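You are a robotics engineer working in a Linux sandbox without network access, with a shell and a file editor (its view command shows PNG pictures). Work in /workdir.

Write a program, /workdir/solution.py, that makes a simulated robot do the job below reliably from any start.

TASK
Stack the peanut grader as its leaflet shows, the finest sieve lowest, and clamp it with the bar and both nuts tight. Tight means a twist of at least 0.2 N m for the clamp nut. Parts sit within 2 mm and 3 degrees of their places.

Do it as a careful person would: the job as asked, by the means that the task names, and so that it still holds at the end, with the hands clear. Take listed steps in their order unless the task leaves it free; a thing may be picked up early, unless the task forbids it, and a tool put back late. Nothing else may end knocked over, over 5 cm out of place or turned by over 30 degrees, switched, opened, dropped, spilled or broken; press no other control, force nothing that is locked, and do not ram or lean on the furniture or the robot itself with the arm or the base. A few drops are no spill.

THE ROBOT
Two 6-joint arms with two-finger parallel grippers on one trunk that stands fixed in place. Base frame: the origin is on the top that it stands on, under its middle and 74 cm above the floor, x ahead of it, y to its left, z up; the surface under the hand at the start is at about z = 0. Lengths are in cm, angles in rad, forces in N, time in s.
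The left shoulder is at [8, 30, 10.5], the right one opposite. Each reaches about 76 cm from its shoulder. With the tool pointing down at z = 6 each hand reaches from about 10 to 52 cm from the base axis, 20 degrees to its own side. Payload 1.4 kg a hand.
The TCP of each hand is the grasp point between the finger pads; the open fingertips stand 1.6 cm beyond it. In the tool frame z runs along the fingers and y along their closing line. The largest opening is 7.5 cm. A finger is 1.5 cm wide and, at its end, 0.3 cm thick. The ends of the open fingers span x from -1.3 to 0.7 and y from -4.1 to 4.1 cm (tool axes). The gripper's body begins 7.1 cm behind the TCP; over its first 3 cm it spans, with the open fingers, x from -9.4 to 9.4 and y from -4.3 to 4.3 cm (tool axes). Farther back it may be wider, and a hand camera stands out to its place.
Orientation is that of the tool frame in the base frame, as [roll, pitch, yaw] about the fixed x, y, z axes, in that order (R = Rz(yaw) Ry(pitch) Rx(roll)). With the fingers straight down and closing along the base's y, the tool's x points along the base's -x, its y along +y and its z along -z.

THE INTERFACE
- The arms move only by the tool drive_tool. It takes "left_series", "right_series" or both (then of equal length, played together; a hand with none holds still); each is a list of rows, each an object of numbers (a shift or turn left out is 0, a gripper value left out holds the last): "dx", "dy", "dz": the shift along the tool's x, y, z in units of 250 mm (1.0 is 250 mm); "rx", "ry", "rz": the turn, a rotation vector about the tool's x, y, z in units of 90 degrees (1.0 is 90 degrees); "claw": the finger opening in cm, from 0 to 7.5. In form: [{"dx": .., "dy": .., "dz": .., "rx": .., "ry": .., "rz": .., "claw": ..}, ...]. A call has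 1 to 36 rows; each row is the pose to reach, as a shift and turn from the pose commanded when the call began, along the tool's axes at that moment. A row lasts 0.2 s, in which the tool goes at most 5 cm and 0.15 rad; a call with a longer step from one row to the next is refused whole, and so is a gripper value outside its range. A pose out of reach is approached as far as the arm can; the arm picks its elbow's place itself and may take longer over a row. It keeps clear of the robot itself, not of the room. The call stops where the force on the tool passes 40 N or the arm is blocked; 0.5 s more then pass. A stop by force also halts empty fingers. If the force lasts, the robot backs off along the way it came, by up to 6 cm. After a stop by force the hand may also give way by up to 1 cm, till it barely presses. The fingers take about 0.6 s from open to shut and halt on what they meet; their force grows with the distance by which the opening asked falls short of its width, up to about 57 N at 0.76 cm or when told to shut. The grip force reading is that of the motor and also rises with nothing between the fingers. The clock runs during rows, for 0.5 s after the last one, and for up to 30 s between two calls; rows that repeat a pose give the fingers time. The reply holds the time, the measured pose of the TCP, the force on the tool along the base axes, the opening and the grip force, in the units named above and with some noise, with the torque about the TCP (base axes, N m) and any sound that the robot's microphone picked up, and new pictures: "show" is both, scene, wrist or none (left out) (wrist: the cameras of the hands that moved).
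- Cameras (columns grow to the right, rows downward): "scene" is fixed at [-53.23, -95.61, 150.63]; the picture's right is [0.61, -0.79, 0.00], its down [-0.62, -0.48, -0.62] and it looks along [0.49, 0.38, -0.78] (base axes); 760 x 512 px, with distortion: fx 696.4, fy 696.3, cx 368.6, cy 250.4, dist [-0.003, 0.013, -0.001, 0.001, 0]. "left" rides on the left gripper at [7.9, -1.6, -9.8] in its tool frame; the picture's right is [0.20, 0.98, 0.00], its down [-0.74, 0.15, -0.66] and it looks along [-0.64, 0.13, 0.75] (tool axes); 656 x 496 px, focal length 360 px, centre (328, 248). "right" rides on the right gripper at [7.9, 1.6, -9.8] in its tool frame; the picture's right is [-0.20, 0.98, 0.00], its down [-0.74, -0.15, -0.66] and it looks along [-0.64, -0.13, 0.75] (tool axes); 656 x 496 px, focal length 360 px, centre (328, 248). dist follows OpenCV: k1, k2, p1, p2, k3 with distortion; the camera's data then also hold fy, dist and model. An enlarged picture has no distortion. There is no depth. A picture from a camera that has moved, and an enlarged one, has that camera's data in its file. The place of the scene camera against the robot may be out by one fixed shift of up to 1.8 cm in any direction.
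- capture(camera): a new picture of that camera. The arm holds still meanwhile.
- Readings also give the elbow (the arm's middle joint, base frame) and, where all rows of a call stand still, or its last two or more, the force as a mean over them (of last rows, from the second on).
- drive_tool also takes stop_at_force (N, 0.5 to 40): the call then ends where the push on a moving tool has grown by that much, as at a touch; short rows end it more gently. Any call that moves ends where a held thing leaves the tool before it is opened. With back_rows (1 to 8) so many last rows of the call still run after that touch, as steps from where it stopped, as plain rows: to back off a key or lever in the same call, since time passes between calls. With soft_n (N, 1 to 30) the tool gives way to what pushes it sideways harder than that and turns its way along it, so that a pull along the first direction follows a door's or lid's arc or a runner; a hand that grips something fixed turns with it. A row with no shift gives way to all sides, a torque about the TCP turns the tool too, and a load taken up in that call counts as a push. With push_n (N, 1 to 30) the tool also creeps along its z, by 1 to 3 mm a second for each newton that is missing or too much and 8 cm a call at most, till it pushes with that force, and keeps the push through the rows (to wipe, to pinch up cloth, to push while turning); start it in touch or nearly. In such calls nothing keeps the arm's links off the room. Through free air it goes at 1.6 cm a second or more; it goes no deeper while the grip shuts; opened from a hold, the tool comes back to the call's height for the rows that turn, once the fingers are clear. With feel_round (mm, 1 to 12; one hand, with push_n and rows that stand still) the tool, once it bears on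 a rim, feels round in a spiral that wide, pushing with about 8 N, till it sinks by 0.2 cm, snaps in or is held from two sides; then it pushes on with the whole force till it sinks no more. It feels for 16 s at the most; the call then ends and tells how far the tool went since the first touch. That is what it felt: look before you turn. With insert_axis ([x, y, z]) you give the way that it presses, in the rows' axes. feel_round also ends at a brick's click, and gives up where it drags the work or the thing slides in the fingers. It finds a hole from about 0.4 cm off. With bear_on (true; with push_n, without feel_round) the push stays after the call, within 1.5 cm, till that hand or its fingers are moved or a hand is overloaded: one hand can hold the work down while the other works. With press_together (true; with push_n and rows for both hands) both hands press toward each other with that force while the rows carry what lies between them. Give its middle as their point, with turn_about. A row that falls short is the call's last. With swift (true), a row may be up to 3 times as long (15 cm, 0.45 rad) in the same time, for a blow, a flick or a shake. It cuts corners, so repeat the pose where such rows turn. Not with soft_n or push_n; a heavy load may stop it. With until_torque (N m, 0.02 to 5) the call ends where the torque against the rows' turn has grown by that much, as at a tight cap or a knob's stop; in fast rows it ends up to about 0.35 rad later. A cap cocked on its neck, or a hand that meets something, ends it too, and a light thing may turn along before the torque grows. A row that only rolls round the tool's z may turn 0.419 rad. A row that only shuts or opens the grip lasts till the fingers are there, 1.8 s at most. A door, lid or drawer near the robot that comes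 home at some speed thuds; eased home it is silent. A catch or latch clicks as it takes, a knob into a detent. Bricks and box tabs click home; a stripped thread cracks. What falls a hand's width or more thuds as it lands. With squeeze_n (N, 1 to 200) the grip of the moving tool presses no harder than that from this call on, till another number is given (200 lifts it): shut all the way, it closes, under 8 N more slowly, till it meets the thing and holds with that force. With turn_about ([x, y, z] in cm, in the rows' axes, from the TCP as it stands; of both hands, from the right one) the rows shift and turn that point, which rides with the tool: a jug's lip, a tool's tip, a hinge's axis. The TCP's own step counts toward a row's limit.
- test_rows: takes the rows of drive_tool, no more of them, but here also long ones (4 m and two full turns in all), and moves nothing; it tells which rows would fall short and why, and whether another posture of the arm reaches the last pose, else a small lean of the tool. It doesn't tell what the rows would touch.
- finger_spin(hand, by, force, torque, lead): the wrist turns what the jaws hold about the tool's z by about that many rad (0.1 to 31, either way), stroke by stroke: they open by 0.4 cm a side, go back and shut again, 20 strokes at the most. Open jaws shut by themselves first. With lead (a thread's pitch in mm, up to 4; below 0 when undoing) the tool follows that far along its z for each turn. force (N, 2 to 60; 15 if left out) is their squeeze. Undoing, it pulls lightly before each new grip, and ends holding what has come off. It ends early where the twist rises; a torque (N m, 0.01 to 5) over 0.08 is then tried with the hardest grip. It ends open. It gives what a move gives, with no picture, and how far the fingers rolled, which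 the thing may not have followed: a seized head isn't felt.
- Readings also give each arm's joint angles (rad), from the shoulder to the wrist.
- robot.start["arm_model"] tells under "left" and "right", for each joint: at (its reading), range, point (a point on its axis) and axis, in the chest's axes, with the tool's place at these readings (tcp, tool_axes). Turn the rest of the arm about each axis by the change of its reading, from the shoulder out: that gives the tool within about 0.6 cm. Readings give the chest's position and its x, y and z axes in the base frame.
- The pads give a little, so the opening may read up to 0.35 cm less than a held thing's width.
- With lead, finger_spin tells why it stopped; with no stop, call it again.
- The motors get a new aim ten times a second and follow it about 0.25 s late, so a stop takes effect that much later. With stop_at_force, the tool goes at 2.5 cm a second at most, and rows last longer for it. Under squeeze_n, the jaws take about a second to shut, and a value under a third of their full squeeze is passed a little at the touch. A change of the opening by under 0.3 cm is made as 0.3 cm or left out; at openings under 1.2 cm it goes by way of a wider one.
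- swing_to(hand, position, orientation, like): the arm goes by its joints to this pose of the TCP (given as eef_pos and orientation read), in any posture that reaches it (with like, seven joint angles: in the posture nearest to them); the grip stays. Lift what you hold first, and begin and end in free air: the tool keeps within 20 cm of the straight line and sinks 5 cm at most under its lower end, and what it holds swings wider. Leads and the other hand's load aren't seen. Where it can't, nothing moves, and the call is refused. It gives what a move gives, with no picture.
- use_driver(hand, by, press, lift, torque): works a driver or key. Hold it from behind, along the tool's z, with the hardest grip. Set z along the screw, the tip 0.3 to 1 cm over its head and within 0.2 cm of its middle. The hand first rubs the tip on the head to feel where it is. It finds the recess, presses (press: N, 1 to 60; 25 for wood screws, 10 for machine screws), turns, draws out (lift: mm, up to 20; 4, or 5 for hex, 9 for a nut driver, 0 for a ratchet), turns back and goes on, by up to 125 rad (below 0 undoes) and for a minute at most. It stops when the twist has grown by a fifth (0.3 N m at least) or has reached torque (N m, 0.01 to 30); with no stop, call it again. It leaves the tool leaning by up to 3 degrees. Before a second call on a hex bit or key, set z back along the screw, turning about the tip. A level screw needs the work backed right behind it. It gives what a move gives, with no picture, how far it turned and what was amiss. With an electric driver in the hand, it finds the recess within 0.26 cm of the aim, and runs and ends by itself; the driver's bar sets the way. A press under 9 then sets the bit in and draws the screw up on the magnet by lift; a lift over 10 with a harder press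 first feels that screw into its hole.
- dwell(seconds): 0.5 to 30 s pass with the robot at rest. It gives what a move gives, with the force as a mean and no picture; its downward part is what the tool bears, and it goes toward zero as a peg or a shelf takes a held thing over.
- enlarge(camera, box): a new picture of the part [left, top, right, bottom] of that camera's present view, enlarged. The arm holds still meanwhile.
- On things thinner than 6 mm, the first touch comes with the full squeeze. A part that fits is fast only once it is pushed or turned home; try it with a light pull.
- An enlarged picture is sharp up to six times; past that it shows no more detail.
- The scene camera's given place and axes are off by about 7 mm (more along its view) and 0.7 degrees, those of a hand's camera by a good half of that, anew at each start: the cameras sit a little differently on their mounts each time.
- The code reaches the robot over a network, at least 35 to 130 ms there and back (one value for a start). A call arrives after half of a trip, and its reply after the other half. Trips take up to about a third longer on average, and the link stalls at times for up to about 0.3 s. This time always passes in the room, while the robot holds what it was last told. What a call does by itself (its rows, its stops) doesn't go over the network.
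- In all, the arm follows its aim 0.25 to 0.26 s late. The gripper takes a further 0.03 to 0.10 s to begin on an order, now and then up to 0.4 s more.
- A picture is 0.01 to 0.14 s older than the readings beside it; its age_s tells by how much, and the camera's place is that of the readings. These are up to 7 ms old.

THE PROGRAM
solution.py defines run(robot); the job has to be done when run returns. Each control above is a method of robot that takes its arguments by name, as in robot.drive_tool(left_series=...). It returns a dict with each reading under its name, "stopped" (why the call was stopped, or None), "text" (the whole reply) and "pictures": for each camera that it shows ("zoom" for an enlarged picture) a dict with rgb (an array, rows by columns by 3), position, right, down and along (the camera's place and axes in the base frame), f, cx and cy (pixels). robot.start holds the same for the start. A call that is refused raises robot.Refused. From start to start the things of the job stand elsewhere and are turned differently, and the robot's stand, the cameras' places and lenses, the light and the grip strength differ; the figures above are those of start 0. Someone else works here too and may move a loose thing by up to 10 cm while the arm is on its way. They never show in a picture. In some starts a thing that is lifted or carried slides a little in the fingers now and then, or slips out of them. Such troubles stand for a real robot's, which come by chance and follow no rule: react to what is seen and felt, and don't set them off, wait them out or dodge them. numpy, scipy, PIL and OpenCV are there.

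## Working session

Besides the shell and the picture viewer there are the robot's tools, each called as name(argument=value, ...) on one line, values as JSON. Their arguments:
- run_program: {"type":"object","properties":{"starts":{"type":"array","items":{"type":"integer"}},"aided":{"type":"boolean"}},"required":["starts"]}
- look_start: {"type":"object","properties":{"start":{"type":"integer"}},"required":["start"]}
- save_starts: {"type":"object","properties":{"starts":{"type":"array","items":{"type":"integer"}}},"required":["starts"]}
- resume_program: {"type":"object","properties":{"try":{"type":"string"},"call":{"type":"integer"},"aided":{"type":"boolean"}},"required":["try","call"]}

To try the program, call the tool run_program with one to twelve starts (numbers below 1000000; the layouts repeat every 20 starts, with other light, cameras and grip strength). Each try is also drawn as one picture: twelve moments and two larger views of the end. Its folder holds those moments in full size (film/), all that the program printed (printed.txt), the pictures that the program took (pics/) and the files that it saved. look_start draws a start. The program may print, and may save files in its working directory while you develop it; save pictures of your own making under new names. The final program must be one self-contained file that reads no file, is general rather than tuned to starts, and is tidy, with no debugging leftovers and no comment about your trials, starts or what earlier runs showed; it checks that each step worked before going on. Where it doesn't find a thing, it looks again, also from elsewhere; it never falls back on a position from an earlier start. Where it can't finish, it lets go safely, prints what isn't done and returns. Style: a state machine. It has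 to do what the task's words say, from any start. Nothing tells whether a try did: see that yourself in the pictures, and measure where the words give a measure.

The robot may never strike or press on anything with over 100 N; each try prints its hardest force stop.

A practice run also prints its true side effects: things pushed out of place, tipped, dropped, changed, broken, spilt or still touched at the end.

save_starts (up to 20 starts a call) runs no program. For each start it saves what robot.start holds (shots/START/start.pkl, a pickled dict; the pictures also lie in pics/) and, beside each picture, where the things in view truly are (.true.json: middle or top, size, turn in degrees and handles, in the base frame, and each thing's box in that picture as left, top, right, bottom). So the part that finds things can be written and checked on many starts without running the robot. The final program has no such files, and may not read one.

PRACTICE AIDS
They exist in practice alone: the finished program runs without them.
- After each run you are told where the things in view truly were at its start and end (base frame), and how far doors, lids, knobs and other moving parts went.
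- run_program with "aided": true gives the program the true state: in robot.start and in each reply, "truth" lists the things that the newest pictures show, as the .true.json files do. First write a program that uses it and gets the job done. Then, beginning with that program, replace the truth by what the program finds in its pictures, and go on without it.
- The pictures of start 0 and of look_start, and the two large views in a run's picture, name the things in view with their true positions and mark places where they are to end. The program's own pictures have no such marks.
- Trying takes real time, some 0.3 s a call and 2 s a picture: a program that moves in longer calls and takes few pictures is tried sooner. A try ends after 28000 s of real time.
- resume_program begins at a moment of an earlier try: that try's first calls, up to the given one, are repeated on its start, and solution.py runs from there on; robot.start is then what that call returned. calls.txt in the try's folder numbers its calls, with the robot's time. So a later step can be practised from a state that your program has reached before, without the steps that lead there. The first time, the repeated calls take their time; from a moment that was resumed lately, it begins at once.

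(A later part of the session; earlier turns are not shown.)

```bash
cd /workdir; cat src/20_shapes.py src/70_eyes.py
```

```text
# ---------------------------------------------------------------------------------------------------
# The things. Each has its origin in the middle of its underside; stand and bar lie along their x.

BOARD_TOP, BOARD_HALF = 1.2, np.array([38.0, 17.0])
POST_X, POST_TOP, SHOULDER, PLATE_TOP, COLLAR = 7.0, 20.3, 18.0, 1.4, 0.5
RING_HEIGHT, SKIRT, WALL_MIDDLE = 3.4, 0.65, 4.85
LID_HEIGHT, BAR_HEIGHT, NUT_HEIGHT, NUT_RADIUS = 2.8, 1.2, 1.4, 1.4
STACK = ("pan", "blue", "green", "yellow", "red", "lid")
SIEVES = STACK[1:-1]
NUTS = ("first nut", "second nut")
PARTS = STACK + ("bar",) + NUTS


@dataclass
class Box:
    half_x: float
    half_y: float
    low: float
    high: float

    def distance(self, x, y, z):
        return outside(np.abs(x) - self.half_x, np.abs(y) - self.half_y, np.maximum(self.low - z, z - self.high))

    def blocks(self, points, rays, near, far):
        for axis, half in enumerate((self.half_x, self.half_y)):
            near, far = clip_rays(points[:, axis], rays[:, axis], -half, half, near, far)
        return near < far


@dataclass
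class Tube:
    inner: float
    outer: float
    low: float
    high: float
    x: float = 0.0

    def distance(self, x, y, z):
        radius = np.hypot(x - self.x, y)
        across = np.maximum(radius - self.outer, self.inner - radius) if self.inner else radius - self.outer
        return outside(across, np.maximum(self.low - z, z - self.high))

    def blocks(self, points, rays, near, far):
        start = points[:, :2] - [self.x, 0]
        a, b, c = (rays[:, :2] ** 2).sum(1), (start * rays[:, :2]).sum(1), (start ** 2).sum(1)
        root = np.sqrt(np.maximum(b * b - a * (c - (self.outer - GRAZE) ** 2), 0))
        near, far = np.maximum(near, (-b - root) / a), np.minimum(far, (-b + root) / a)
        widest = np.maximum(near * (a * near + 2 * b), far * (a * far + 2 * b)) + c
        return (near < far) & (widest > (self.inner + GRAZE) ** 2 * (self.inner > 0))


GRAZE = 0.04


def outside(*gaps):
    """The signed distance from a solid, given the gaps to it along its axes."""
    return np.sqrt(sum(np.maximum(gap, 0) ** 2 for gap in gaps)) + np.minimum(np.max(gaps, axis=0), 0)


def clip_rays(start, rate, low, high, near, far):
    first, last = (low + GRAZE - start) / rate, (high - GRAZE - start) / rate
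    return np.maximum(near, np.minimum(first, last)), np.minimum(far, np.maximum(first, last))


def circle(radius, z, count, x=0.0):
    """Edge points as rows of place and direction."""
    angle = (np.arange(count) + 0.5) * 2 * np.pi / count
    return vector(x + radius * np.cos(angle), radius * np.sin(angle), z, -np.sin(angle), np.cos(angle), 0)


def segment(start, end, count):
    start, way = np.array(start, float), np.subtract(end, start)
    places = start + (np.arange(count)[:, None] + 0.5) / count * way
    return np.hstack([places, np.tile(way / norm(way), (count, 1))])


def rectangle(half_x, half_y, z, count_x, count_y):
    return np.vstack([segment([-half_x, s * half_y, z], [half_x, s * half_y, z], count_x) for s in (1, -1)]
                     + [segment([s * half_x, -half_y, z], [s * half_x, half_y, z], count_y) for s in (1, -1)])


def flanks(tube, eye, count):
    """The two lines that bound a tube as the eye sees it."""
    toward = eye[:2] - [tube.x, 0]
    angles = bearing(toward) + np.array([1, -1]) * np.arccos(min(1, tube.outer / (norm(toward) + 1e-9)))
    return np.vstack([segment([x, y, tube.low], [x, y, tube.high], count)
                      for x, y in zip(tube.x + tube.outer * np.cos(angles), tube.outer * np.sin(angles))])


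@dataclass
class Shape:
    """Solids for collisions and occlusion, edges and coloured spots for vision, balls for carrying."""
    solids: list
    edges: list
    outlines: list
    spots: dict
    balls: np.ndarray = None
    height: float = 0.0
    radius: float = 0.0
    round: bool = True


def rim_balls(z, size):
    return np.column_stack([circle(5 - size, z, 28)[:, :3], np.full(28, size)])


def ring_shape(colour):
    wall = Tube(4.71, 5.0, SKIRT, RING_HEIGHT)
    faces = [circle(radius, z, 16) for radius in (4.69, 5.0) for z in (1.3, 2.7)]
    return Shape([wall, Tube(0, 4.6, 0, SKIRT)],
                 [circle(4.98, 3.38, 56), circle(4.72, 3.31, 56), circle(5.0, 0.68, 32), circle(4.6, 0.1, 48), circle(4.7, 1.0, 32)],
                 [(wall, 10)],
                 {colour: np.vstack(faces), "not " + colour: circle(5.9, 0, 20)},
                 np.vstack([rim_balls(z, 0.6) for z in (0.6, 2.8)]), RING_HEIGHT, 5.0)


def lid_shape():
    knob = Tube(0, 1.35, 1.0, LID_HEIGHT)
    return Shape([Tube(0, 5.0, SKIRT, 1.0), Tube(0, 4.6, 0, SKIRT), knob],
                 [circle(5.0, 1.0, 64), circle(1.35, LID_HEIGHT, 24), circle(1.35, 1.0, 24)], [(knob, 6)],
                 {"steel": np.vstack([circle(2.8, 1.0, 12), circle(4.2, 1.0, 16)]), "not steel": circle(5.9, 0, 20),
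                  "black": np.vstack([circle(0.7, LID_HEIGHT, 8), circle(1.35, 1.9, 12)])},
                 rim_balls(0.5, 0.5), LID_HEIGHT, 5.0)


def bar_shape():
    holes = [circle(0.5, BAR_HEIGHT, 16, x) for x in (POST_X, -POST_X)]
    beyond = [segment([9.6 * x, 1.2 * y, BAR_HEIGHT], [13 * x, 1.2 * y, BAR_HEIGHT], 4) for x in (1, -1) for y in (1, -1)]
    return Shape([Box(8.6, 1.2, 0, BAR_HEIGHT)],
                 [rectangle(8.6, 1.2, BAR_HEIGHT, 16, 7), rectangle(8.6, 1.2, 0, 12, 5)] + holes, [],
                 {"steel": rectangle(5.5, 0.6, BAR_HEIGHT, 10, 1), "not steel": rectangle(9.6, 2.2, 0, 10, 2),
                  "not edge": np.vstack(beyond)},
                 np.vstack([chain([-8, y, 0.6], [8, y, 0.6], 17, 0.6) for y in (0.6, -0.6)]), BAR_HEIGHT, 8.7, False)


def nut_shape():
    head = Tube(0.43, NUT_RADIUS, 0.4, NUT_HEIGHT)
    return Shape([head, Tube(0.43, 0.85, 0, 0.4)],
                 [circle(1.38, NUT_HEIGHT, 28), circle(1.38, 0.4, 28), circle(0.85, 0, 16), circle(0.42, NUT_HEIGHT - 0.03, 10)],
                 [(head, 4)],
                 {"black": np.vstack([circle(0.9, NUT_HEIGHT, 10), circle(NUT_RADIUS, 0.9, 12), circle(1.1, 0.4, 10)]),
                  "not black": np.vstack([circle(2.2, 0, 12), circle(2.2, NUT_HEIGHT, 12)])},
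                 np.column_stack([circle(0.7, 0.7, 6)[:, :3], np.full(6, 0.7)]), NUT_HEIGHT, NUT_RADIUS)


def stand_shape():
    posts = [Tube(0, 0.69, PLATE_TOP, SHOULDER, x) for x in (POST_X, -POST_X)]
    studs = [Tube(0, 0.39, SHOULDER, POST_TOP - 0.3, x) for x in (POST_X, -POST_X)]
    edges = [rectangle(9.46, 6.21, PLATE_TOP - GRAZE, 30, 20), rectangle(9.46, 6.21, 0, 15, 10)]
    edges += [circle(radius, z, 32) for radius in (4.74, 5.24) for z in (PLATE_TOP, PLATE_TOP + COLLAR)]
    edges += [circle(radius, z, 10, x) for x in (POST_X, -POST_X)
              for radius, z in ((0.69, SHOULDER), (0.69, PLATE_TOP), (0.3, POST_TOP))]
    slate = [rectangle(8.6, 5.5, PLATE_TOP, 8, 5), circle(3.0, PLATE_TOP, 10)]
    return Shape([Box(9.46, 6.21, 0, PLATE_TOP - GRAZE), Tube(4.74, 5.24, 1.0, PLATE_TOP + COLLAR)] + posts + studs,
                 edges, [(post, 24) for post in posts] + [(stud, 4) for stud in studs],
                 {"slate": np.vstack(slate), "not slate": rectangle(10.6, 7.3, 0, 9, 6)},
                 None, POST_TOP, 11.4, False)


def posts_shape():
    """The stand without its plate, for pictures that show only its upper part."""
    stand = stand_shape()
    edges = [circle(radius, z, 16, x) for x in (POST_X, -POST_X) for radius, z in ((0.69, SHOULDER), (0.3, POST_TOP))]
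    return replace(stand, edges=edges, outlines=[(tube, count + 6) for tube, count in stand.outlines], spots={})


def board_shape():
    return Shape([Box(*BOARD_HALF, 0, BOARD_TOP)],
                 [rectangle(*BOARD_HALF, BOARD_TOP, 70, 32), rectangle(*BOARD_HALF, 0, 35, 16)], [],
                 {"wood": rectangle(*BOARD_HALF - 1.5, BOARD_TOP, 30, 14), "not wood": rectangle(*BOARD_HALF + 1.5, 0, 30, 14)},
                 None, BOARD_TOP, 41.7, False)


SHAPES = {"board": board_shape(), "stand": stand_shape(), "posts": posts_shape(), "pan": ring_shape("steel"),
          "lid": lid_shape(), "bar": bar_shape(),
          **{name: ring_shape(name) for name in SIEVES}, **{name: nut_shape() for name in NUTS}}


def distance(solids, frame, points):
    x, y, z = np.moveaxis((points - frame[:3, 3]) @ frame[:3, :3], -1, 0)
    return np.min([solid.distance(x, y, z) for solid in solids], axis=0)


def centre_of(name, frame):
    return apply(frame, SHAPES[name].height / 2 * UP)


def edge_gap(board, points):
    """How far inside the board's edge the points lie."""
    return (BOARD_HALF - np.abs(apply(inverse(board), points)[..., :2])).min(-1)


def hidden(solids, frame, points, eye):
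    """Which points the solids hide from the eye."""
    back = inverse(frame)
    points = apply(back, points)
    rays = apply(back, eye) - points
    rays[np.abs(rays) < 1e-9] = 1e-9
    out = np.zeros(len(points), bool)
    for solid in solids:
        out |= solid.blocks(points, rays, *clip_rays(points[:, 2], rays[:, 2], solid.low, solid.high, 0, 1))
    return out
# ---------------------------------------------------------------------------------------------------
# Finding and measuring things

VIEWS = 3


def is_sound(fit, matched=0.45, seen=0.2):
    return fit.matched > matched and fit.seen > seen and fit.evidence > 0.55 * fit.seen


def best_of(fits):
    return max((fit for fit in fits if fit is not None), key=lambda fit: fit.merit, default=None)


def closest_of(fits):
    return max(fits, key=lambda fit: fit.closeness)


class Eyes:
    """Keeps the world's things up to date from the three cameras."""

    def __init__(self, robot, world):
        self.robot, self.world = robot, world
        self.calibration = Calibration(world)
        picture = robot.start["pictures"]["scene"]
        self.scene_camera, self.scene_gains = camera_pose(picture), white_balance(picture["rgb"])

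    def without_robot(self, shot):
        """Blank the arms in a shot; a hand's own gripper is blanked already."""
        for arm in self.world.arms.values():
            links, gripper = arm_balls(arm.hand, arm.joints + arm.offsets, arm.opening)
            shot.blank_balls(links if arm is shot.arm else np.vstack([links, gripper]))
        return shot

    def overview(self, count=2):
        """The work area from the scene camera, put together from count by count enlarged pictures."""
        whole = self.robot.start["pictures"]["scene"]
        size = np.array(whole["rgb"].shape[1::-1])
        middle, half = self.area()
        corners = np.column_stack(grid(*np.transpose([middle - half, middle + half]), [0, 5]))
        pixels = np.clip(Shot(whole, self.scene_camera, self.scene_gains).pixels(corners), 0, size)
        span = size * np.clip((np.ptp(pixels, axis=0) / size).max(), 0.4, 1)
        first, tile = np.clip((pixels.min(0) + pixels.max(0) - span) / 2, 0, size - span), span / count
        tiles = [[self.robot.enlarge(camera="scene", box=np.r_[corner, corner + tile].tolist())["pictures"]["zoom"]
                  for corner in (first + tile * [column, row] for column in range(count))] for row in range(count)]
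        rgb = np.vstack([np.hstack([picture["rgb"] for picture in row]) for row in tiles])
        return self.without_robot(Shot(tiles[0][0] | {"rgb": rgb}, self.scene_camera, self.scene_gains))

    def area(self):
        """The middle and the half sides of the rectangle in which things may lie."""
        if "board" not in self.world.things:
            return WORK_MIDDLE, WORK_HALF
        return np.array([WORK_MIDDLE[0], self.world.things["board"][1, 3]]), np.array([WORK_HALF[0], 49.0])

    def recall(self, shots):
        """The shots, with their cameras where the calibration now puts them."""
        for shot in shots:
            shot.camera = self.calibration.camera(shot, self.calibration.state)
        return shots

    def calibrate_mount(self, arm, picture):
        shapes = {"fingers": finger_shape(arm.opening)}
        shot = arm.shot(picture, masked=False)
        fit = locate(shot, {"fingers": arm.tool}, ["fingers"], spread(0.45, 0.45, 0.7, 0.7), shapes=shapes)
        if fit.matched > 0.5:
            self.calibration.observe(shot, lambda state: self.calibration.tool(shot, state), fit)

    def find_stand(self, shots):
        """Find the stand anywhere in the shots, and learn from all that show it."""
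        fits = {}
        for shot in shots:
            guesses = scan([shot], "stand", WORK_MIDDLE + [4, 0], (14, 35), BOARD_TOP, 3)
            fits[shot] = best_of(self.fit_stand(shot, {"stand": guess}) for guess in guesses)
        shots = sorted((shot for shot in shots if fits[shot] is not None), key=lambda shot: -fits[shot].merit)
        if not shots or not is_sound(fits[shots[0]], 0.55, 0.4):
            raise Trouble("the stand is not in sight")
        frame = fits[shots[0]].frame
        self.world.things["stand"] = flat(*frame[:2, 3], BOARD_TOP, bearing(frame[:3, 0]))
        self.calibration.reset_stand(frame, 5.0, 8 * DEG)
        for shot in shots:
            self.learn_stand(*self.recall([shot]), may_have_moved=False)

    def fit_stand(self, shot, scene):
        """Fit the stand, with what is built on it, from a rough guess."""
        names, fits = list(scene), []
        for doubt in (spread(1.5, 1.2, 2.5, 5), spread(0.7, 0.7, 2, 3)):
            fits.append(locate(shot, scene | self.carried(shot.arm), names, doubt))
            scene = {name: fits[-1].frame @ inverse(scene["stand"]) @ scene[name] for name in names}
        return best_of(fits)

    def see_stand(self, shot, bare):
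        """Fit the stand, bare or with what is built on it, where it is expected."""
        scene = self.world.things | self.carried(shot.arm)
        names = [name for name in ["stand"] + self.world.built * (not bare)
                 if name not in NUTS and shot.shows(apply(scene[name], SHAPES[name].edges[0][:, :3])).mean() > 0.2]
        if "stand" not in names:
            scene["posts"], names = scene.pop("stand"), ["posts"] + names
        doubt = 2 * self.calibration.doubt(shot) + spread(0.1, 0.05, 0.2, 0.4)
        fit = locate(shot, scene, names, doubt)
        if fit.matched < 0.7 and fit.seen > 0.2:
            wider = locate(shot, scene, names, 4 * doubt)
            return wider if wider.closeness > fit.closeness + 0.1 else fit
        return fit

    def seek_stand(self, shot, may_have_moved):
        """Look for the stand all round the place where it was thought to be."""
        things, calibration = self.world.things, self.calibration
        stand, fits = things["stand"], []
        for guess in [stand] + scan([shot], "stand", stand[:2, 3], (14, 14), BOARD_TOP):
            guess = flat(*guess[:3, 3], bearing(stand[:3, 0]) + wrap(offset(stand, guess)[5], np.pi))
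            fits.append(self.fit_stand(shot, {name: guess @ inverse(stand) @ things[name] for name in ["stand"] + self.world.built}))
        fit = best_of(fits)
        if not is_sound(fit, 0.55):
            return None
        step = offset(stand, fit.frame)
        if step @ np.linalg.solve(calibration.doubt(shot) + fit.covariance, step) > 30:
            if not may_have_moved:
                return None
            calibration.reset_stand(fit.frame, 3.0, 5 * DEG)
        return fit

    def learn_stand(self, shot, seek=True, may_have_moved=True, bare=False):
        """Take the stand from a hand camera's shot; gives its pose as that shot shows it, or None."""
        fit = self.see_stand(shot, bare)
        if not is_sound(fit, seen=0.1):
            fit = self.seek_stand(shot, may_have_moved) if seek or fit.seen > 0.35 else None
        if fit is None:
            return None
        arm, mount = shot.arm, shot.arm.mount
        self.calibration.observe(shot, self.calibration.stand, fit)
        if arm.load is not None:
            arm.load.frame = arm.mount @ inverse(mount) @ arm.load.frame
        old, shot.camera = shot.camera, self.calibration.camera(shot, self.calibration.state)
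        return shot.camera @ inverse(old) @ fit.frame

    def find_board(self, shots):
        """Find the board under the stand, and fit it in one shot after another."""
        things = self.world.things
        guesses = scan(self.recall(shots), "board", things["stand"][:2, 3], (14, 21), 0.0, 1)
        if not guesses:
            raise Trouble("the board is not in sight")
        things["board"], doubt = guesses[0], spread(1.5, 0.01, 0.01, 1.5)
        for shot in shots[::-1]:
            fit = locate(shot, things, ["board"], doubt + spread(0.2, 0.15, 0.15, 0.3))
            if is_sound(fit, 0.4, 0.03):
                things["board"], doubt = flat(*fit.frame[:2, 3], 0, bearing(fit.frame[:3, 0])), fit.covariance

    def align_scene_camera(self, shot):
        """Correct the scene camera's pose by board and stand, which the hands have measured; gives whether that worked."""
        for doubt in (spread(1.5, 1.5, 0.9, 0.9), spread(0.6, 0.6, 0.3, 0.3)):
            fit = locate(shot, self.world.things, ["board", "stand"], doubt, shot.camera)
            if is_sound(fit, 0.3):
                self.scene_camera = shot.camera = shot.camera @ inverse(fit.frame) @ shot.camera
        return is_sound(fit, 0.3)

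    @staticmethod
    def carried(arm):
        return {} if arm.load is None else {arm.load.name: arm.tool @ arm.load.frame}

    def resting(self, name, frame, doubt=1.5):
        """The poses in which a thing may lie at about this place: flat, or leaning on the board's edge."""
        shape, board = SHAPES[name], self.world.things["board"]
        gap = edge_gap(board, frame[:3, 3])
        overlap = (edge_gap(board, apply(frame, shape.balls[:, :3])) + shape.balls[:, 3]).max()
        x, y, yaw = *frame[:2, 3], bearing(frame[:3, 0])
        poses = [flat(x, y, BOARD_TOP if gap > -1 else 0, yaw)]
        if overlap > -0.3 * doubt and gap < doubt and name not in NUTS:
            within = apply(inverse(board), frame[:3, 3])[:2]
            axis = (BOARD_HALF - np.abs(within)).argmin()
            out = board[:3, axis] * np.sign(within[axis])
            out = out if shape.round else frame[:3, 0] * np.sign(out @ frame[:3, 0])
            poses.append(pose(upright(UP + out / shape.radius) @ turn(2, yaw), [x, y, 0.95]))
        return poses

    def verify(self, name, frame, shots, doubt):
        """Fit a guess in the shots that show it best; the scores are those of all these shots together."""
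        shape, scene = SHAPES[name], self.world.things
        clear = {shot: clarity(shot, apply(frame, shape.balls[:, :3])).mean() for shot in shots}
        views = sorted((shot for shot in shots if clear[shot] > 0.05), key=lambda shot: -clear[shot])[:VIEWS]
        fits = []
        for shot in views[:1] + views:
            pivot = pose(frame[:3, :3], centre_of(name, frame))
            fit = locate(shot, scene | {name: frame}, [name], doubt, pivot, rough=True)
            fit.frame = fit.frame @ inverse(pivot) @ frame
            if not fits or is_sound(fit) and fit.merit > best_of(fits).merit:
                frame = fit.frame
            fits.append(fit)
            doubt = np.minimum(doubt, spread(0.2 + 0.04 * shape.radius, 0.3, 4, 4))
        if not fits:
            return Fit(np.zeros(6), doubt, frame=frame)
        best, shares = best_of(fits[1:]), np.array([fit.seen for fit in fits[1:]]) + 1e-6
        matched = np.average([fit.matched for fit in fits[1:]], weights=shares)
        evidence = sum(fit.evidence for fit in fits[1:]) / shares.sum() * shares.max()
        return replace(best, evidence=evidence, matched=matched, seen=shares.max())

    def search(self, name, shots, middle, half, heights=None):
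        """The best fit of a loose part that lies flat, or in any way at one of some heights; or None."""
        shape = SHAPES[name]
        if heights is None:
            guesses = [(frame, spread(0.2 + 0.1 * shape.radius, 0.2, 1 + 3 * (slant(frame) > 0), 0.01 if shape.round else 4))
                       for guess in scan(shots, name, middle, half, 0.0, 6, world=self.world) for frame in self.resting(name, guess)]
        else:
            guesses = [(frame, spread(0.2 * shape.radius, 0.2 * shape.radius, 10, 10))
                       for z in heights for frame in scan(shots, name, middle, half, z, 10, True, self.world)]
        fits = [self.verify(name, frame, shots, doubt) for frame, doubt in guesses]
        self.debug = fits
        fits = [fit for fit in fits if is_sound(fit, 0.5, 0.3) and fit.evidence > 1.05 * fit.seen and self.world.is_open(name, fit.frame)]
        return max(fits, key=lambda fit: fit.merit / (fit.seen + 0.3), default=None)

    def spot(self, name, shots, middle, half, heights=(0.0,)):
        """Search shots for a loose part and note its place; gives whether it was found."""
        self.world.things.pop(name, None)
        fit = self.search(name, shots, middle, half)
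        if fit is None or name in NUTS and fit.matched < 0.68:
            fit = best_of([fit, self.search(name, shots, middle, half, heights)])
        if fit is not None:
            self.world.things[name] = fit.frame
        return fit is not None

    def review(self, shot):
        """Follow up loose parts that the shot no longer shows in their places; gives whether any had moved."""
        things, moved = self.world.things, False
        for name in PARTS:
            if name in self.world.built or name not in things or things[name][2, 3] > 2 * BOARD_TOP:
                continue
            old = locate(shot, things, [name], spread(0.7, 0.3, 1, 0.01 if SHAPES[name].round else 3), rough=True)
            if old.seen > 0.5 and not is_sound(old, 0.6):
                new = self.search(name, [shot], things[name][:2, 3], (14, 14))
                if new is not None and is_sound(new, 0.6) and new.merit > old.merit + 0.6:
                    things[name], moved = new.frame, True
        return moved

    def measure(self, name, shot):
        """A close look at a part before it is gripped; gives whether it is there."""
        things, shape = self.world.things, SHAPES[name]
        frame = things[name]
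        yaw = 0.01 if shape.round and slant(frame) < TUMBLED else 4

        def near(guess):
            return locate(shot, things | {name: guess}, [name], spread(0.7, 0.3, 1 if slant(guess) < 2 * DEG else 4, yaw))

        fit = near(frame)
        if frame[2, 3] < 2 * BOARD_TOP and slant(frame) < TUMBLED and edge_gap(things["board"], frame[:3, 3]) < shape.radius + 1:
            rests = self.resting(name, fit.frame, 0.6) if is_sound(fit, 0.55) else self.resting(name, frame)
            plausible = [fit] if slant(fit.frame) < 4 * DEG or len(rests) > 1 else []
            fit = best_of([near(rest) for rest in rests] + plausible)
        if not is_sound(fit, 0.55, 0.4):
            fit = best_of([fit, locate(shot, things, [name], spread(1.3, 0.8, 7, yaw))])
        if name in NUTS and not is_sound(fit, 0.8, 0.4):
            fit = best_of([fit, self.search(name, [shot], frame[:2, 3], (7, 7), [0.0])])
        if is_sound(fit, 0.45, 0.3):
            things[name] = fit.frame
        return is_sound(fit, 0.45, 0.3)

    def in_hand(self, arm, shot):
        """Measure how the load lies in the fingers, allowing for more and more slip; gives whether it was seen there."""
        name = arm.load.name
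        tool = shot.camera @ inverse(arm.mount)
        frame = tool @ clamped(arm.load)
        grip = pose(frame[:3, :3], apply(tool, np.array([0, 0, 0.8])))
        axes = np.kron(np.eye(2), tool[:3, :3])
        fits = []
        for scale in (0.3, 1, 2, 4, 5, 6, 7)[not arm.load.measured:]:
            slack = np.array([0.15, 0.02, 0.15, 0.4 * DEG, 1.8 * DEG, 0.4 * DEG]) * scale + [0, 0.02, 0, 0.4 * DEG, 0, 0.4 * DEG]
            fits.append(locate(shot, self.world.things | {name: frame}, [name], axes @ np.diag(slack ** 2) @ axes.T, grip))
            fit = closest_of(fits)
            if is_sound(fit, 0.88 if scale < 1 else 0.8 if scale < 4 else 0.65):
                break
        if is_sound(fit):
            arm.load = Load(name, inverse(tool) @ fit.frame @ inverse(grip) @ frame, True)
        return is_sound(fit)

    def placed(self, name, shot, stand, expected):
        """A part's pose on the stand, in the stand's axes, from a shot that shows the stand at that pose; or None."""
        change = stand @ inverse(self.world.things["stand"])
        scene = {other: change @ frame for other, frame in self.world.things.items()} | {name: stand @ expected}
        yaw = 0.01 if SHAPES[name].round else 2
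        fit = locate(shot, scene, [name], spread(0.2, 0.2, 1.5, yaw))
        if not is_sound(fit, 0.7):
            fit = closest_of([fit, locate(shot, scene, [name], spread(0.6, 0.6, 5, 3 * yaw))])
        return inverse(stand) @ fit.frame if is_sound(fit, 0.45) else None
```

```bash
cd /workdir; cat src/40_plans.py src/30_world.py
```

```text
# ---------------------------------------------------------------------------------------------------
# Choosing grips

LEANS = np.arange(10, 76, 5) * DEG
HOVER, RETREAT = 5.0, 2.5
DESCENT = np.outer([HOVER, 2, 0], UP)
GOOD_ROOM, LEAST_ROOM = 2.2, 0.3
TUMBLED = 35 * DEG


@dataclass
class Transfer:
    """One pick and place. The goal is the thing's seat, or a stop on the way where the grip can change.

    Lean, side and heading give the grip at the pick; hold is the tool's pose at the goal, in the goal's axes.
    """
    name: str
    arm: "Arm"
    lean: float
    side: float
    heading: float
    goal: np.ndarray
    hold: np.ndarray
    final: bool
    troubles: int = 0


@dataclass
class Stroke:
    """The arc of headings along which a hand turns a nut down."""
    arm: "Arm"
    lean: float
    first: float
    last: float
    merit: float

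    def tools(self, nut):
        count = int((self.first - self.last) / (6 * DEG)) + 2
        return grip_pose(NUTS[0], nut, np.linspace(self.first, self.last, count), self.lean)


def is_ring(name):
    return name in STACK[:-1]


def grip_opening(name):
    return 2.4 if is_ring(name) else 3.3 if name == "bar" else 4.6


def release_opening(name):
    return 1.6 if is_ring(name) else 3.3 if name == "bar" else 4.2


def grip_pose(name, frame, heading, lean, side=0.0):
    """The tool's pose for a grip: on a ring's wall to one side, on the bar at or before its middle, else centred."""
    fingers = leaning(0.0, lean)
    pad = fingers @ ([-0.5, 0, 0.4] if is_ring(name) else [0, 0, 1.1])
    lowest = np.minimum((fingers @ [0.6, 0, 1.6])[..., 2], (fingers @ [-0.4, 0, 1.6])[..., 2])
    ahead, aside = (3.0 * side, 0.0) if name == "bar" else (0.0, WALL_MIDDLE * side)
    within = pose(fingers, vector(ahead - pad[..., 0], aside, (1.25 if name in STACK else 0.27) - lowest))
    return pose(upright(frame[:3, 2]) @ turn(2, heading), frame[:3, 3]) @ within


def tumbled_grip(frame, heading, lean):
    """The tool's pose for a grip across the head of a nut that does not stand upright."""
    if np.sin(slant(frame)) > 0.3:
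        heading = heading + wrap(bearing(frame[:3, 2]) - heading, np.pi)
    fingers = leaning(heading, lean)
    place = apply(frame, 0.9 * UP) - fingers @ [0, 0, 1.0]
    ground = apply(frame, np.vstack(SHAPES[NUTS[0]].edges)[:, :3])[:, 2].min()
    lowest = place[..., 2] + np.minimum((fingers @ [0.6, 0, 1.6])[..., 2], (fingers @ [-0.4, 0, 1.6])[..., 2])
    return pose(fingers, place + np.maximum(ground + 0.2 - lowest, 0)[..., None] * UP)


def sides_for(name):
    return np.array([1.0, -1.0] if is_ring(name) else [0.0, -1.0, 1.0] if name == "bar" else [0.0])


def headings_for(name, frame, step):
    if name == "bar":
        return wrap(bearing(upright(frame[:3, 2]).T @ frame[:3, 0]) + np.array([0, np.pi]))
    return np.arange(-165, 166, step) * DEG


def beside(hand, tools):
    """The shift of the held bar that uncovers the studs to the hand's camera."""
    return 2.6 * SIDE[hand] * tools[..., :3, 1] * [1, 1, 0]


def approach(name, hand, tools, side, stand):
    """Shifts from the tool's pose at a seat, in the order in which the thing comes in; the last is the hand's way out."""
    if name not in STACK:
        aside = beside(hand, tools) * (name == "bar")
        tip = (POST_TOP - SHOULDER - (0 if name == "bar" else BAR_HEIGHT)) * UP
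        return np.stack([aside + tip + 1.8 * UP, aside + tip + 0.6 * UP, 0 * aside + tip, 0 * aside,
                         0 * aside + (RETREAT + (name in NUTS)) * UP], -2)
    way = side * (tools[..., :3, 1] @ stand[:3, 1]) if is_ring(name) else tools[..., :3, 2] @ stand[:3, 1]
    out = -np.sign(way + 1e-9)[..., None] * stand[:3, 1] * (-1 if is_ring(name) else 1)
    return np.stack([far * out + high * UP for far, high in ((11.5, 2.4), (7.5, 2.4), (3.5, 2.2), (0, 1.6), (0, 0), (0, RETREAT))], -2)


def grip_table(world, name, frame, seat=False, step=5):
    """The room that each grip (arm, lean, side) has on a thing at this pose, and its best heading."""
    headings = headings_for(name, frame, step)
    lean, side, heading = np.meshgrid(LEANS, sides_for(name), headings, indexing="ij")
    tools = grip_pose(name, frame, heading, lean, side)
    touch = world.bearers(frame) | {name}
    opening = release_opening(name) if seat else grip_opening(name)
    rooms, best = [], []
    for arm in world.arms.values():
        shifts = approach(name, arm.hand, tools, side, world.things["stand"]) if seat else DESCENT
        room = world.clearance(arm, shifted(tools[..., None, :, :], shifts), opening, touch=touch)
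        room = np.minimum(room.min(-1), GOOD_ROOM + 1)
        if seat and name in NUTS:
            room = np.min([np.roll(room, back, -1) for back in range(13)], axis=0)
        askew = np.abs(wrap(heading - bearing(frame[:3, 3] - arm_base(arm.hand))))
        merit = np.minimum(room, GOOD_ROOM) + 0.2 * (room - GOOD_ROOM - 1) - 0.1 * askew
        rooms.append(merit.max(-1) + 0.4)
        best.append(headings[merit.argmax(-1)])
    return np.array(rooms), np.array(best)


def free_spots(world, name, count):
    """Poses on the board where a thing could be put down, the roomiest first."""
    board, shape = world.things["board"], SHAPES[name]
    along, across, yaw = grid(np.arange(-30, 31, 5), np.arange(-12, 13, 4), [0] if shape.round else np.arange(6) * np.pi / 6)
    spots = board @ flat(along, across, BOARD_TOP, yaw)
    points = apply(spots, shape.balls[:, :3])
    room = np.full(len(spots), 7.0)
    for other, frame in world.things.items():
        if other not in (name, "board"):
            room = np.minimum(room, distance(SHAPES[other].solids, frame, points).min(1))
    score = room - 0.08 * norm(spots[:, :2, 3] - [30, 0]) + RANDOM.uniform(0, 2, len(spots))
    return [spots[i] for i in np.argsort(-score) if room[i] > 2.5][:count]


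def stops_for(world, name):
    """Where a thing can rest while the grip changes. On top of the stack, bar and nuts can be taken from the side."""
    stops = free_spots(world, name, 30 if name == "bar" else 10)
    if name == "bar":
        across = bearing(world.things["stand"][:3, 0])
        knob = world.things["lid"][:3, 3] + LID_HEIGHT * UP
        stops += [flat(*knob, across + angle * DEG) for angle in range(40, 141, 10)]
    if name in NUTS:
        stops.append(shifted(world.things["bar"], BAR_HEIGHT * UP))
    return stops


def plan_transfer(world, name, seats):
    """The first step of the roomiest way to bring a thing to one of the seats."""
    best_lean = (40 if name == "bar" else 35 if name in NUTS else 20) * DEG
    liking = -0.8 * np.abs(LEANS - best_lean)[:, None] - 0.3 * (sides_for(name) > 0) * (name == "bar")
    frames = [world.things[name]] + seats
    tables = [grip_table(world, name, frame, seat=index > 0) for index, frame in enumerate(frames)]

    def link(first, second):
        rooms = np.minimum(tables[first][0], tables[second][0])
        merit = rooms + 0.1 * (tables[first][0] + tables[second][0]) + liking
        choice = np.unravel_index(merit.argmax(), merit.shape)
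        return rooms[choice], choice

    worth = {index: np.inf for index in range(1, len(frames))}
    if max(link(0, index)[0] for index in worth) < 1.3:
        frames += stops_for(world, name)
        tables += [grip_table(world, name, frame, step=15) for frame in frames[len(tables):]]
        for _ in range(2):
            worth |= {stop: max(min(link(stop, onward)[0], value) for onward, value in worth.items()) - 0.3
                      for stop in range(len(seats) + 1, len(frames))}
    goal = max(worth, key=lambda index: min(link(0, index)[0] - 0.3 * (index > len(seats)), worth[index]))
    room, choice = link(0, goal)
    if room < LEAST_ROOM:
        raise Trouble(f"no grip reaches the {name}")
    arm, lean, side = list(world.arms.values())[choice[0]], LEANS[choice[1]], sides_for(name)[choice[2]]
    hold = inverse(frames[goal]) @ grip_pose(name, frames[goal], tables[goal][1][choice], lean, side)
    return Transfer(name, arm, lean, side, tables[0][1][choice], frames[goal], hold, goal <= len(seats))


def plan_righting(world, name):
    """A transfer that pitches a tumbled nut as near to upright as the hand can, and sets it down to fall flat."""
    frame, spots = world.things[name], np.array(free_spots(world, name, 8))
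    heading, lean = grid(np.arange(-150, 151, 15) * DEG, np.arange(-35, 56, 5) * DEG)
    picks, fingers = tumbled_grip(frame, heading, lean), leaning(heading, lean)
    places = pose(fingers, spots[:, None, :3, 3] + 1.3 * UP - fingers @ [0, 0, 1.0])
    tilts = np.arccos(np.clip(frame[:3, 2] @ picks[:, :3, :3] @ fingers[:, 2].T, -1, 1))
    best, plan = -np.inf, None
    for arm in world.arms.values():
        at_pick, at_place = (world.clearance(arm, shifted(tools[..., None, :, :], DESCENT), grip_opening(name),
                                             touch={name}).min(-1) for tools in (picks, places))
        rooms = np.minimum(at_pick[:, None], at_place.max(0))
        merit = np.where(rooms > LEAST_ROOM, np.minimum(rooms, 1.5) - np.maximum(tilts, 0.3) / (15 * DEG), -np.inf)
        merit += RANDOM.uniform(0, 0.1, len(lean))
        pick, place = np.unravel_index(merit.argmax(), merit.shape)
        if merit[pick, place] > best:
            spot, hold = at_place[:, place].argmax(), inverse(frame) @ picks[pick]
            goal = places[spot, place] @ inverse(hold)
            goal = shifted(goal, (BOARD_TOP - apply(goal, np.vstack(SHAPES[name].edges)[:, :3])[:, 2].min()) * UP)
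            best, plan = merit[pick, place], Transfer(name, arm, lean[pick], 0.0, heading[pick], goal, hold, False)
    if plan is None:
        raise Trouble(f"no grip reaches the tumbled {name}")
    return plan


def clamped(load):
    """The load's pose nearest to the one noted that the shut fingers allow: square between them, and centred."""
    frame = load.frame
    for axis in (2, 0) if load.name == "bar" else (2,):
        along = frame[:3, axis]
        frame = nudged(frame, np.r_[0, 0, 0, np.cross(along, along * [1, 0, 1] / norm(along * [1, 0, 1]))])
    return shifted(frame, [0, np.sign(frame[1, 3]) * WALL_MIDDLE * is_ring(load.name) - frame[1, 3], 0])


def tool_for(load, goal, hold):
    """The tool's pose that brings the load to a goal, held about as planned."""
    yaw = bearing((hold @ load.frame)[:3, 0])
    return goal @ flat(0, 0, 0, yaw if SHAPES[load.name].round else np.pi * np.round(yaw / np.pi)) @ inverse(load.frame)


def orbit(tool, frame, angles):
    """The tool's poses as it turns about a frame's z axis."""
    return frame @ flat(0, 0, 0, angles) @ inverse(frame) @ tool


def best_stroke(world, arms, leans, nut):
    """The long and roomy stroke that turns a nut down best."""
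    headings = np.arange(-165, 166, 5) * DEG
    tools = grip_pose(NUTS[0], nut, *np.meshgrid(headings, leans))
    strokes = []
    for arm in arms:
        rooms = np.min([world.clearance(arm, shifted(tools, rise * UP), release_opening(NUTS[0]), touch=set(world.things))
                        for rise in (0, 1.5)], axis=0)
        for lean, room in zip(leans, rooms):
            for count in range(5, 27):
                least = np.lib.stride_tricks.sliding_window_view(room, count).min(1)
                start = least.argmax()
                merit = 3 * min(least[start], 1.6) + 0.2 * least[start] + 0.12 * count - 3 * abs(lean - 35 * DEG)
                if least[start] > LEAST_ROOM:
                    strokes.append(Stroke(arm, lean, headings[start + count - 1], headings[start], merit))
    if not strokes:
        raise Trouble("no hand has room to turn the nut")
    return max(strokes, key=lambda stroke: stroke.merit)


def view_poses(world, arm, target, nearest, farthest, opening):
    """Tool poses with room to spare from which the hand's camera has a point in view below the fingers."""
    count = 1500
    radial = bearing(target - arm_base(arm.hand))
    rot = leaning(radial + RANDOM.uniform(-1.6, 1.6, count), RANDOM.uniform(-10, 50, count) * DEG,
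                  RANDOM.uniform(-0.3, 0.3, count))
    rays = vector(RANDOM.uniform(-0.25, 0.25, count), RANDOM.uniform(-0.38, -0.15, count), 1)
    within = apply(arm.mount, rays * RANDOM.uniform(nearest, farthest, (count, 1)))
    tools = pose(rot, target - (rot @ within[..., None])[..., 0])
    return tools[(world.clearance(arm, tools, opening) > 3.5) & (tools[:, 2, 3] > 9)]


def clarity(shot, points, cameras=None):
    """How well a shot shows each point on the table, from 0 to 1, or would if it were taken from other cameras' poses."""
    cameras = shot.camera if cameras is None else cameras
    rays = cameras[..., None, :3, 3] - points
    shown = shot.shows(apply(shot.camera @ inverse(cameras), points).reshape(-1, 3)).reshape(rays.shape[:-1])
    return shown * ramp(rays[..., 2] / norm(rays), 0.3, 0.75) * np.minimum(1, 0.11 * shot.focal / norm(rays))


def plan_sweep(world, places, shots, count):
    """Arms and tool poses whose pictures add most to what the shots show of some places."""
    options, views = [], []
    for arm in world.arms.values():
        params = RANDOM.uniform([12, -5, 9, -2.2, -0.4, -0.5], [48, 52, 34, 2.2, 0.9, 0.5], (5000, 6))
        tools = from_params(params * [1, SIDE[arm.hand], 1, 1, 1, 1])
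        tools = tools[joint_margin(joints_for(arm.hand, tools)) > 0.1]
        tools = tools[world.clearance(arm, tools, arm.opening) > 3.0]
        options += [(arm, tool) for tool in tools]
        views.append(clarity(arm.shot(arm.robot.start["pictures"][arm.hand]), places, tools @ arm.mount))
    views, chosen = np.vstack(views), []
    cover = sum((clarity(shot, places) for shot in shots), np.zeros(len(places)))
    eyes = np.array([(tool @ arm.mount)[:3, 3] for arm, tool in options])
    while len(chosen) < count and views.any():
        best = (-np.expm1(-2 * views) @ np.exp(-2 * cover)).argmax()
        chosen.append(options[best])
        cover += views[best]
        views[norm(eyes - eyes[best]) < 8] = 0
    return sorted(chosen, key=lambda option: (option[0].hand, to_params(option[1])[3]))


def rest_pose(world, arm):
    """A pose out of the other arm's way, swung as far outward as there is room."""
    height = 18.0 if "board" in world.things else 28.0
    swing = SIDE[arm.hand] * np.array([45, 35, 25, 15, 5, 0, -10]) * DEG
    tools = pose(leaning(swing, (height - 3) * 1.3 * DEG), arm_base(arm.hand) + vector(30 * np.cos(swing), 30 * np.sin(swing), height - 10.5))
    return tools[np.argmax(np.minimum(world.clearance(arm, tools, 2.4), 3.0))]
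# ---------------------------------------------------------------------------------------------------
# What stands where, and how the hands get about in it

ROOMY = 4.0
CLUTTER = BOARD_TOP + RING_HEIGHT
CEILING = 58.0
MAST = [Tube(0, 6.0, 0, 9), Tube(0, 4.0, 0, 80)]
ARM_FOOT = [Box(4.5, 10.0, 0, 1.2)]
ARM_COLUMN = [Tube(0, 6.8, 0, 16)]
LEAFLET = [Box(23.0, 1.0, 0, 33.0)]
LEAFLET_SLOPE = 33 * DEG
WORK_MIDDLE, WORK_HALF = np.array([33.0, -7.0]), np.array([27.0, 56.0])
UNKNOWN = [Box(14.0, 70.0, 0, BOARD_TOP + POST_TOP)]


@dataclass
class Load:
    """A thing in the hand, with its pose in the tool's frame."""
    name: str
    frame: np.ndarray
    measured: bool = False


class World:
    def __init__(self):
        self.things = {}
        self.built = []
        self.arms = {}
        self.empty_places = []

    def leaflet(self):
        """The frame of the leaflet, were it to stand right behind the board."""
        board = self.things["board"]
        along = wrap(bearing(board[:3, 0]) + np.pi / 2, np.pi) - np.pi / 2
        return flat(*board[:2, 3], 0, along) @ pose(turn(0, -LEAFLET_SLOPE), [0, BOARD_HALF[1] + 1, 0])

    def is_open(self, name, frames):
        """Whether a part can lie in these poses: not in another thing's place, and not where a close look showed none."""
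        shape, centres = SHAPES[name], centre_of(name, frames)
        along, behind, _ = np.moveaxis(apply(inverse(self.leaflet()), centres), -1, 0)
        free = (centres[..., 2] > -1) & ((behind < -2.8) | (np.abs(along) > LEAFLET[0].half_x))
        known = [(other, centre_of(other, at)) for other, at in self.things.items() if other != name]
        for other, centre in known + self.empty_places:
            if SHAPES[other].height == shape.height and other in PARTS:
                free &= norm(centres - centre) > min(2.2, 0.45 * shape.radius + 0.9)
        for other, _ in known:
            solids, at = SHAPES[other].solids, self.things[other]
            on_top = (centres[..., 2] > at[2, 3] + shape.height / 2 + 0.5) | (other == "board")
            aside = distance(solids, at, centres * [1, 1, 0] + (at[2, 3] + 0.3) * UP) > 0.5 * shape.radius * shape.round
            free &= (on_top | aside) & (distance(solids, at, centres) > -0.3)
        return free

    def bearers(self, frame):
        """The stand and what is stacked on it, if the pose lies on them."""
        stand = self.things["stand"]
        if frame[2, 3] < stand[2, 3] + 1 or norm(frame[:2, 3] - stand[:2, 3]) > 10:
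            return set()
        return {name for name, at in self.things.items()
                if name != "board" and at[2, 3] < frame[2, 3] and norm(at[:2, 3] - stand[:2, 3]) < 2}

    def obstacles(self, arm):
        """Name, solids, frame, radius and height of all that this arm must keep off."""
        for name, frame in self.things.items():
            shape = SHAPES[name]
            yield name, shape.solids, frame, shape.radius, shape.height + shape.radius * slant(frame)
        yield "mast", MAST, np.eye(4), 6, 80
        for other in self.arms.values():
            base = arm_base(other.hand) * [1, 1, 0]
            yield "foot", ARM_FOOT, flat(*base), 11, 1.2
            way = (other.tool[:3, 3] - base) * [1, 1, 0]
            if other is arm:
                yield "column", ARM_COLUMN, flat(*base), 7, 16
            else:
                half = norm(way) / 2 + 8
                yield "arm", [Box(half, 7.0, 0, 55)], flat(*(base + way / 2), bearing(way)), half + 4, 55
        if "board" in self.things:
            yield "leaflet", LEAFLET, self.leaflet(), 32, 30
        else:
            yield "unknown", UNKNOWN, flat(40, 0, 0), 75, 22

    def clearance(self, arm, tools, opening, load=None, touch=None, floor=0.0):
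        """How far the arm and its load stay from everything and from its joints' limits, up to ROOMY.

        With touch (the things that the fingers are meant to meet), the fingers may also come near the table.
        """
        tools = np.asarray(tools)
        joints = joints_for(arm.hand, tools.reshape(-1, 4, 4))
        result = np.minimum(ROOMY, joint_room(joints - arm.offsets))
        live = np.flatnonzero(result > -8)
        fingers, body = finger_balls(opening), body_balls(arm.hand, opening)
        balls = [fingers, body]
        if load is not None:
            carried = SHAPES[load.name].balls
            balls.append(np.column_stack([apply(load.frame, carried[:, :3]), carried[:, 3]]))
        balls = np.vstack(balls)
        links, link_sizes = link_balls(skeleton(arm.hand, joints[live])[1])
        points = np.concatenate([apply(tools.reshape(-1, 4, 4)[live], balls[:, :3]), links], 1)
        sizes = np.r_[balls[:, 3], link_sizes]
        is_finger, is_link = np.arange(len(sizes)) < len(fingers), np.arange(len(sizes)) >= len(balls)
        to_floor = np.where(is_finger & (touch is not None), 8.0, 1.0)
        x, y, bottom = points[..., 0], points[..., 1], points[..., 2] - sizes
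        middle = self.things["board"][1, 3] if "board" in self.things else np.nan
        walls = np.min([np.fmax(middle + 60, 42) - y, y - np.fmin(middle - 70, -42), CEILING - points[..., 2]], axis=0)
        gaps = np.minimum((bottom - floor * ~is_link) * to_floor, walls - sizes)
        for name, solids, frame, radius, height in self.obstacles(arm):
            if load is not None and name == load.name:
                continue
            reach = radius + ROOMY + sizes
            if name in ("column", "foot"):
                reach[is_link] = 0
            elif touch is not None and name in touch:
                reach[is_finger] = 0
            near = np.nonzero((bottom < frame[2, 3] + height + ROOMY) & (np.abs(x - frame[0, 3]) < reach)
                              & (np.abs(y - frame[1, 3]) < reach))
            gap = distance(solids, frame, points[near]) - sizes[near[1]]
            gaps[near] = np.minimum(gaps[near], gap * to_floor[near[1]] if name == "board" else gap)
        camera = points[:, len(fingers) + len(body) - 1, None]
        own = (norm(camera - links[:, :8]) - link_sizes[:8]).min(1, initial=99) - 2.5
        result[live] = np.minimum(result[live], np.minimum(gaps.min(1), own))
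        return result.reshape(tools.shape[:-2])

    def route(self, arm, goal, want):
        """A way for the tool to the goal, short and, with a load, low, with the room wanted or as near to it as can be."""
        ends = np.array([to_params(arm.tool), to_params(goal)])
        scale = np.array([1, 1, 1, 13, 15, 15])

        def trace(vias, count):
            corners = np.concatenate([np.tile(ends[0], (len(vias), 1, 1)), vias, np.tile(ends[1], (len(vias), 1, 1))], 1)
            marks = np.cumsum(np.pad(norm(np.diff(corners, axis=1) * scale) + 1e-6, ((0, 0), (1, 0))), 1)
            along = marks[:, -1:] * np.linspace(0, 1, count + 1)
            shares = np.clip((along[..., None] - marks[:, None, :-1]) / np.diff(marks)[:, None], 0, 1)
            return ends[0] + shares @ np.diff(corners, axis=1), along

        def judge(vias, count, want):
            params, along = trace(vias, count)
            room = self.clearance(arm, from_params(params), arm.opening, arm.load, floor=CLUTTER + 0.8 - want)
            need = np.minimum(want, np.minimum(room[:, :1] + 0.3 * along, room[:, -1:] + 0.3 * (along[:, -1:] - along)))
            lack = np.maximum(need - room, 0)
            cost = along[:, -1] * (1 + 30 * (lack ** 2).mean(1)) + 30 * lack.max(1)
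            return cost + (0 if arm.load is None else 2 * params[..., 2].mean(1)), lack.max(1), along[:, -1]

        thirds = ends[0] + np.array([[1 / 3], [2 / 3]]) * (ends[1] - ends[0])
        back = np.array([np.r_[-tool[:3, 2], 0, 0, 0] for tool in (arm.tool, goal)])
        vias = np.array([thirds] + [ends + [0, 0, rise, 0, 0.02 * rise, 0] for rise in (3, 6, 10, 15)]
                        + [ends + 3 * back, ends + 8 * back])
        jitter = np.array([6, 6, 5, 0.3, 0.15, 0.03])
        length = norm((ends[1] - ends[0]) * scale)
        for attempt in range(30):
            count, wanted = int(length / 2.5) + 8, max(1.1, want - 0.12 * max(0, attempt - 3))
            cost, _, lengths = judge(vias, count, wanted)
            order = np.argsort(cost)[:10]
            best, length = vias[order[:1]], lengths[order[0]]
            if attempt not in (1, 2) and judge(best, 3 * count, wanted)[1][0] < 0.25 + 0.015 * attempt:
                return from_params(trace(best, int(length / 2.2) + 1)[0][0, 1:])
            noise = RANDOM.normal(size=(130, 2, 6)) * jitter * RANDOM.choice([0.25, 0.6, 1.3, 2.2], (130, 1, 1))
            vias = np.concatenate([vias[order], vias[RANDOM.choice(order, 130)] + noise])
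        raise Trouble(f"the {arm.hand} hand finds no free way")
```

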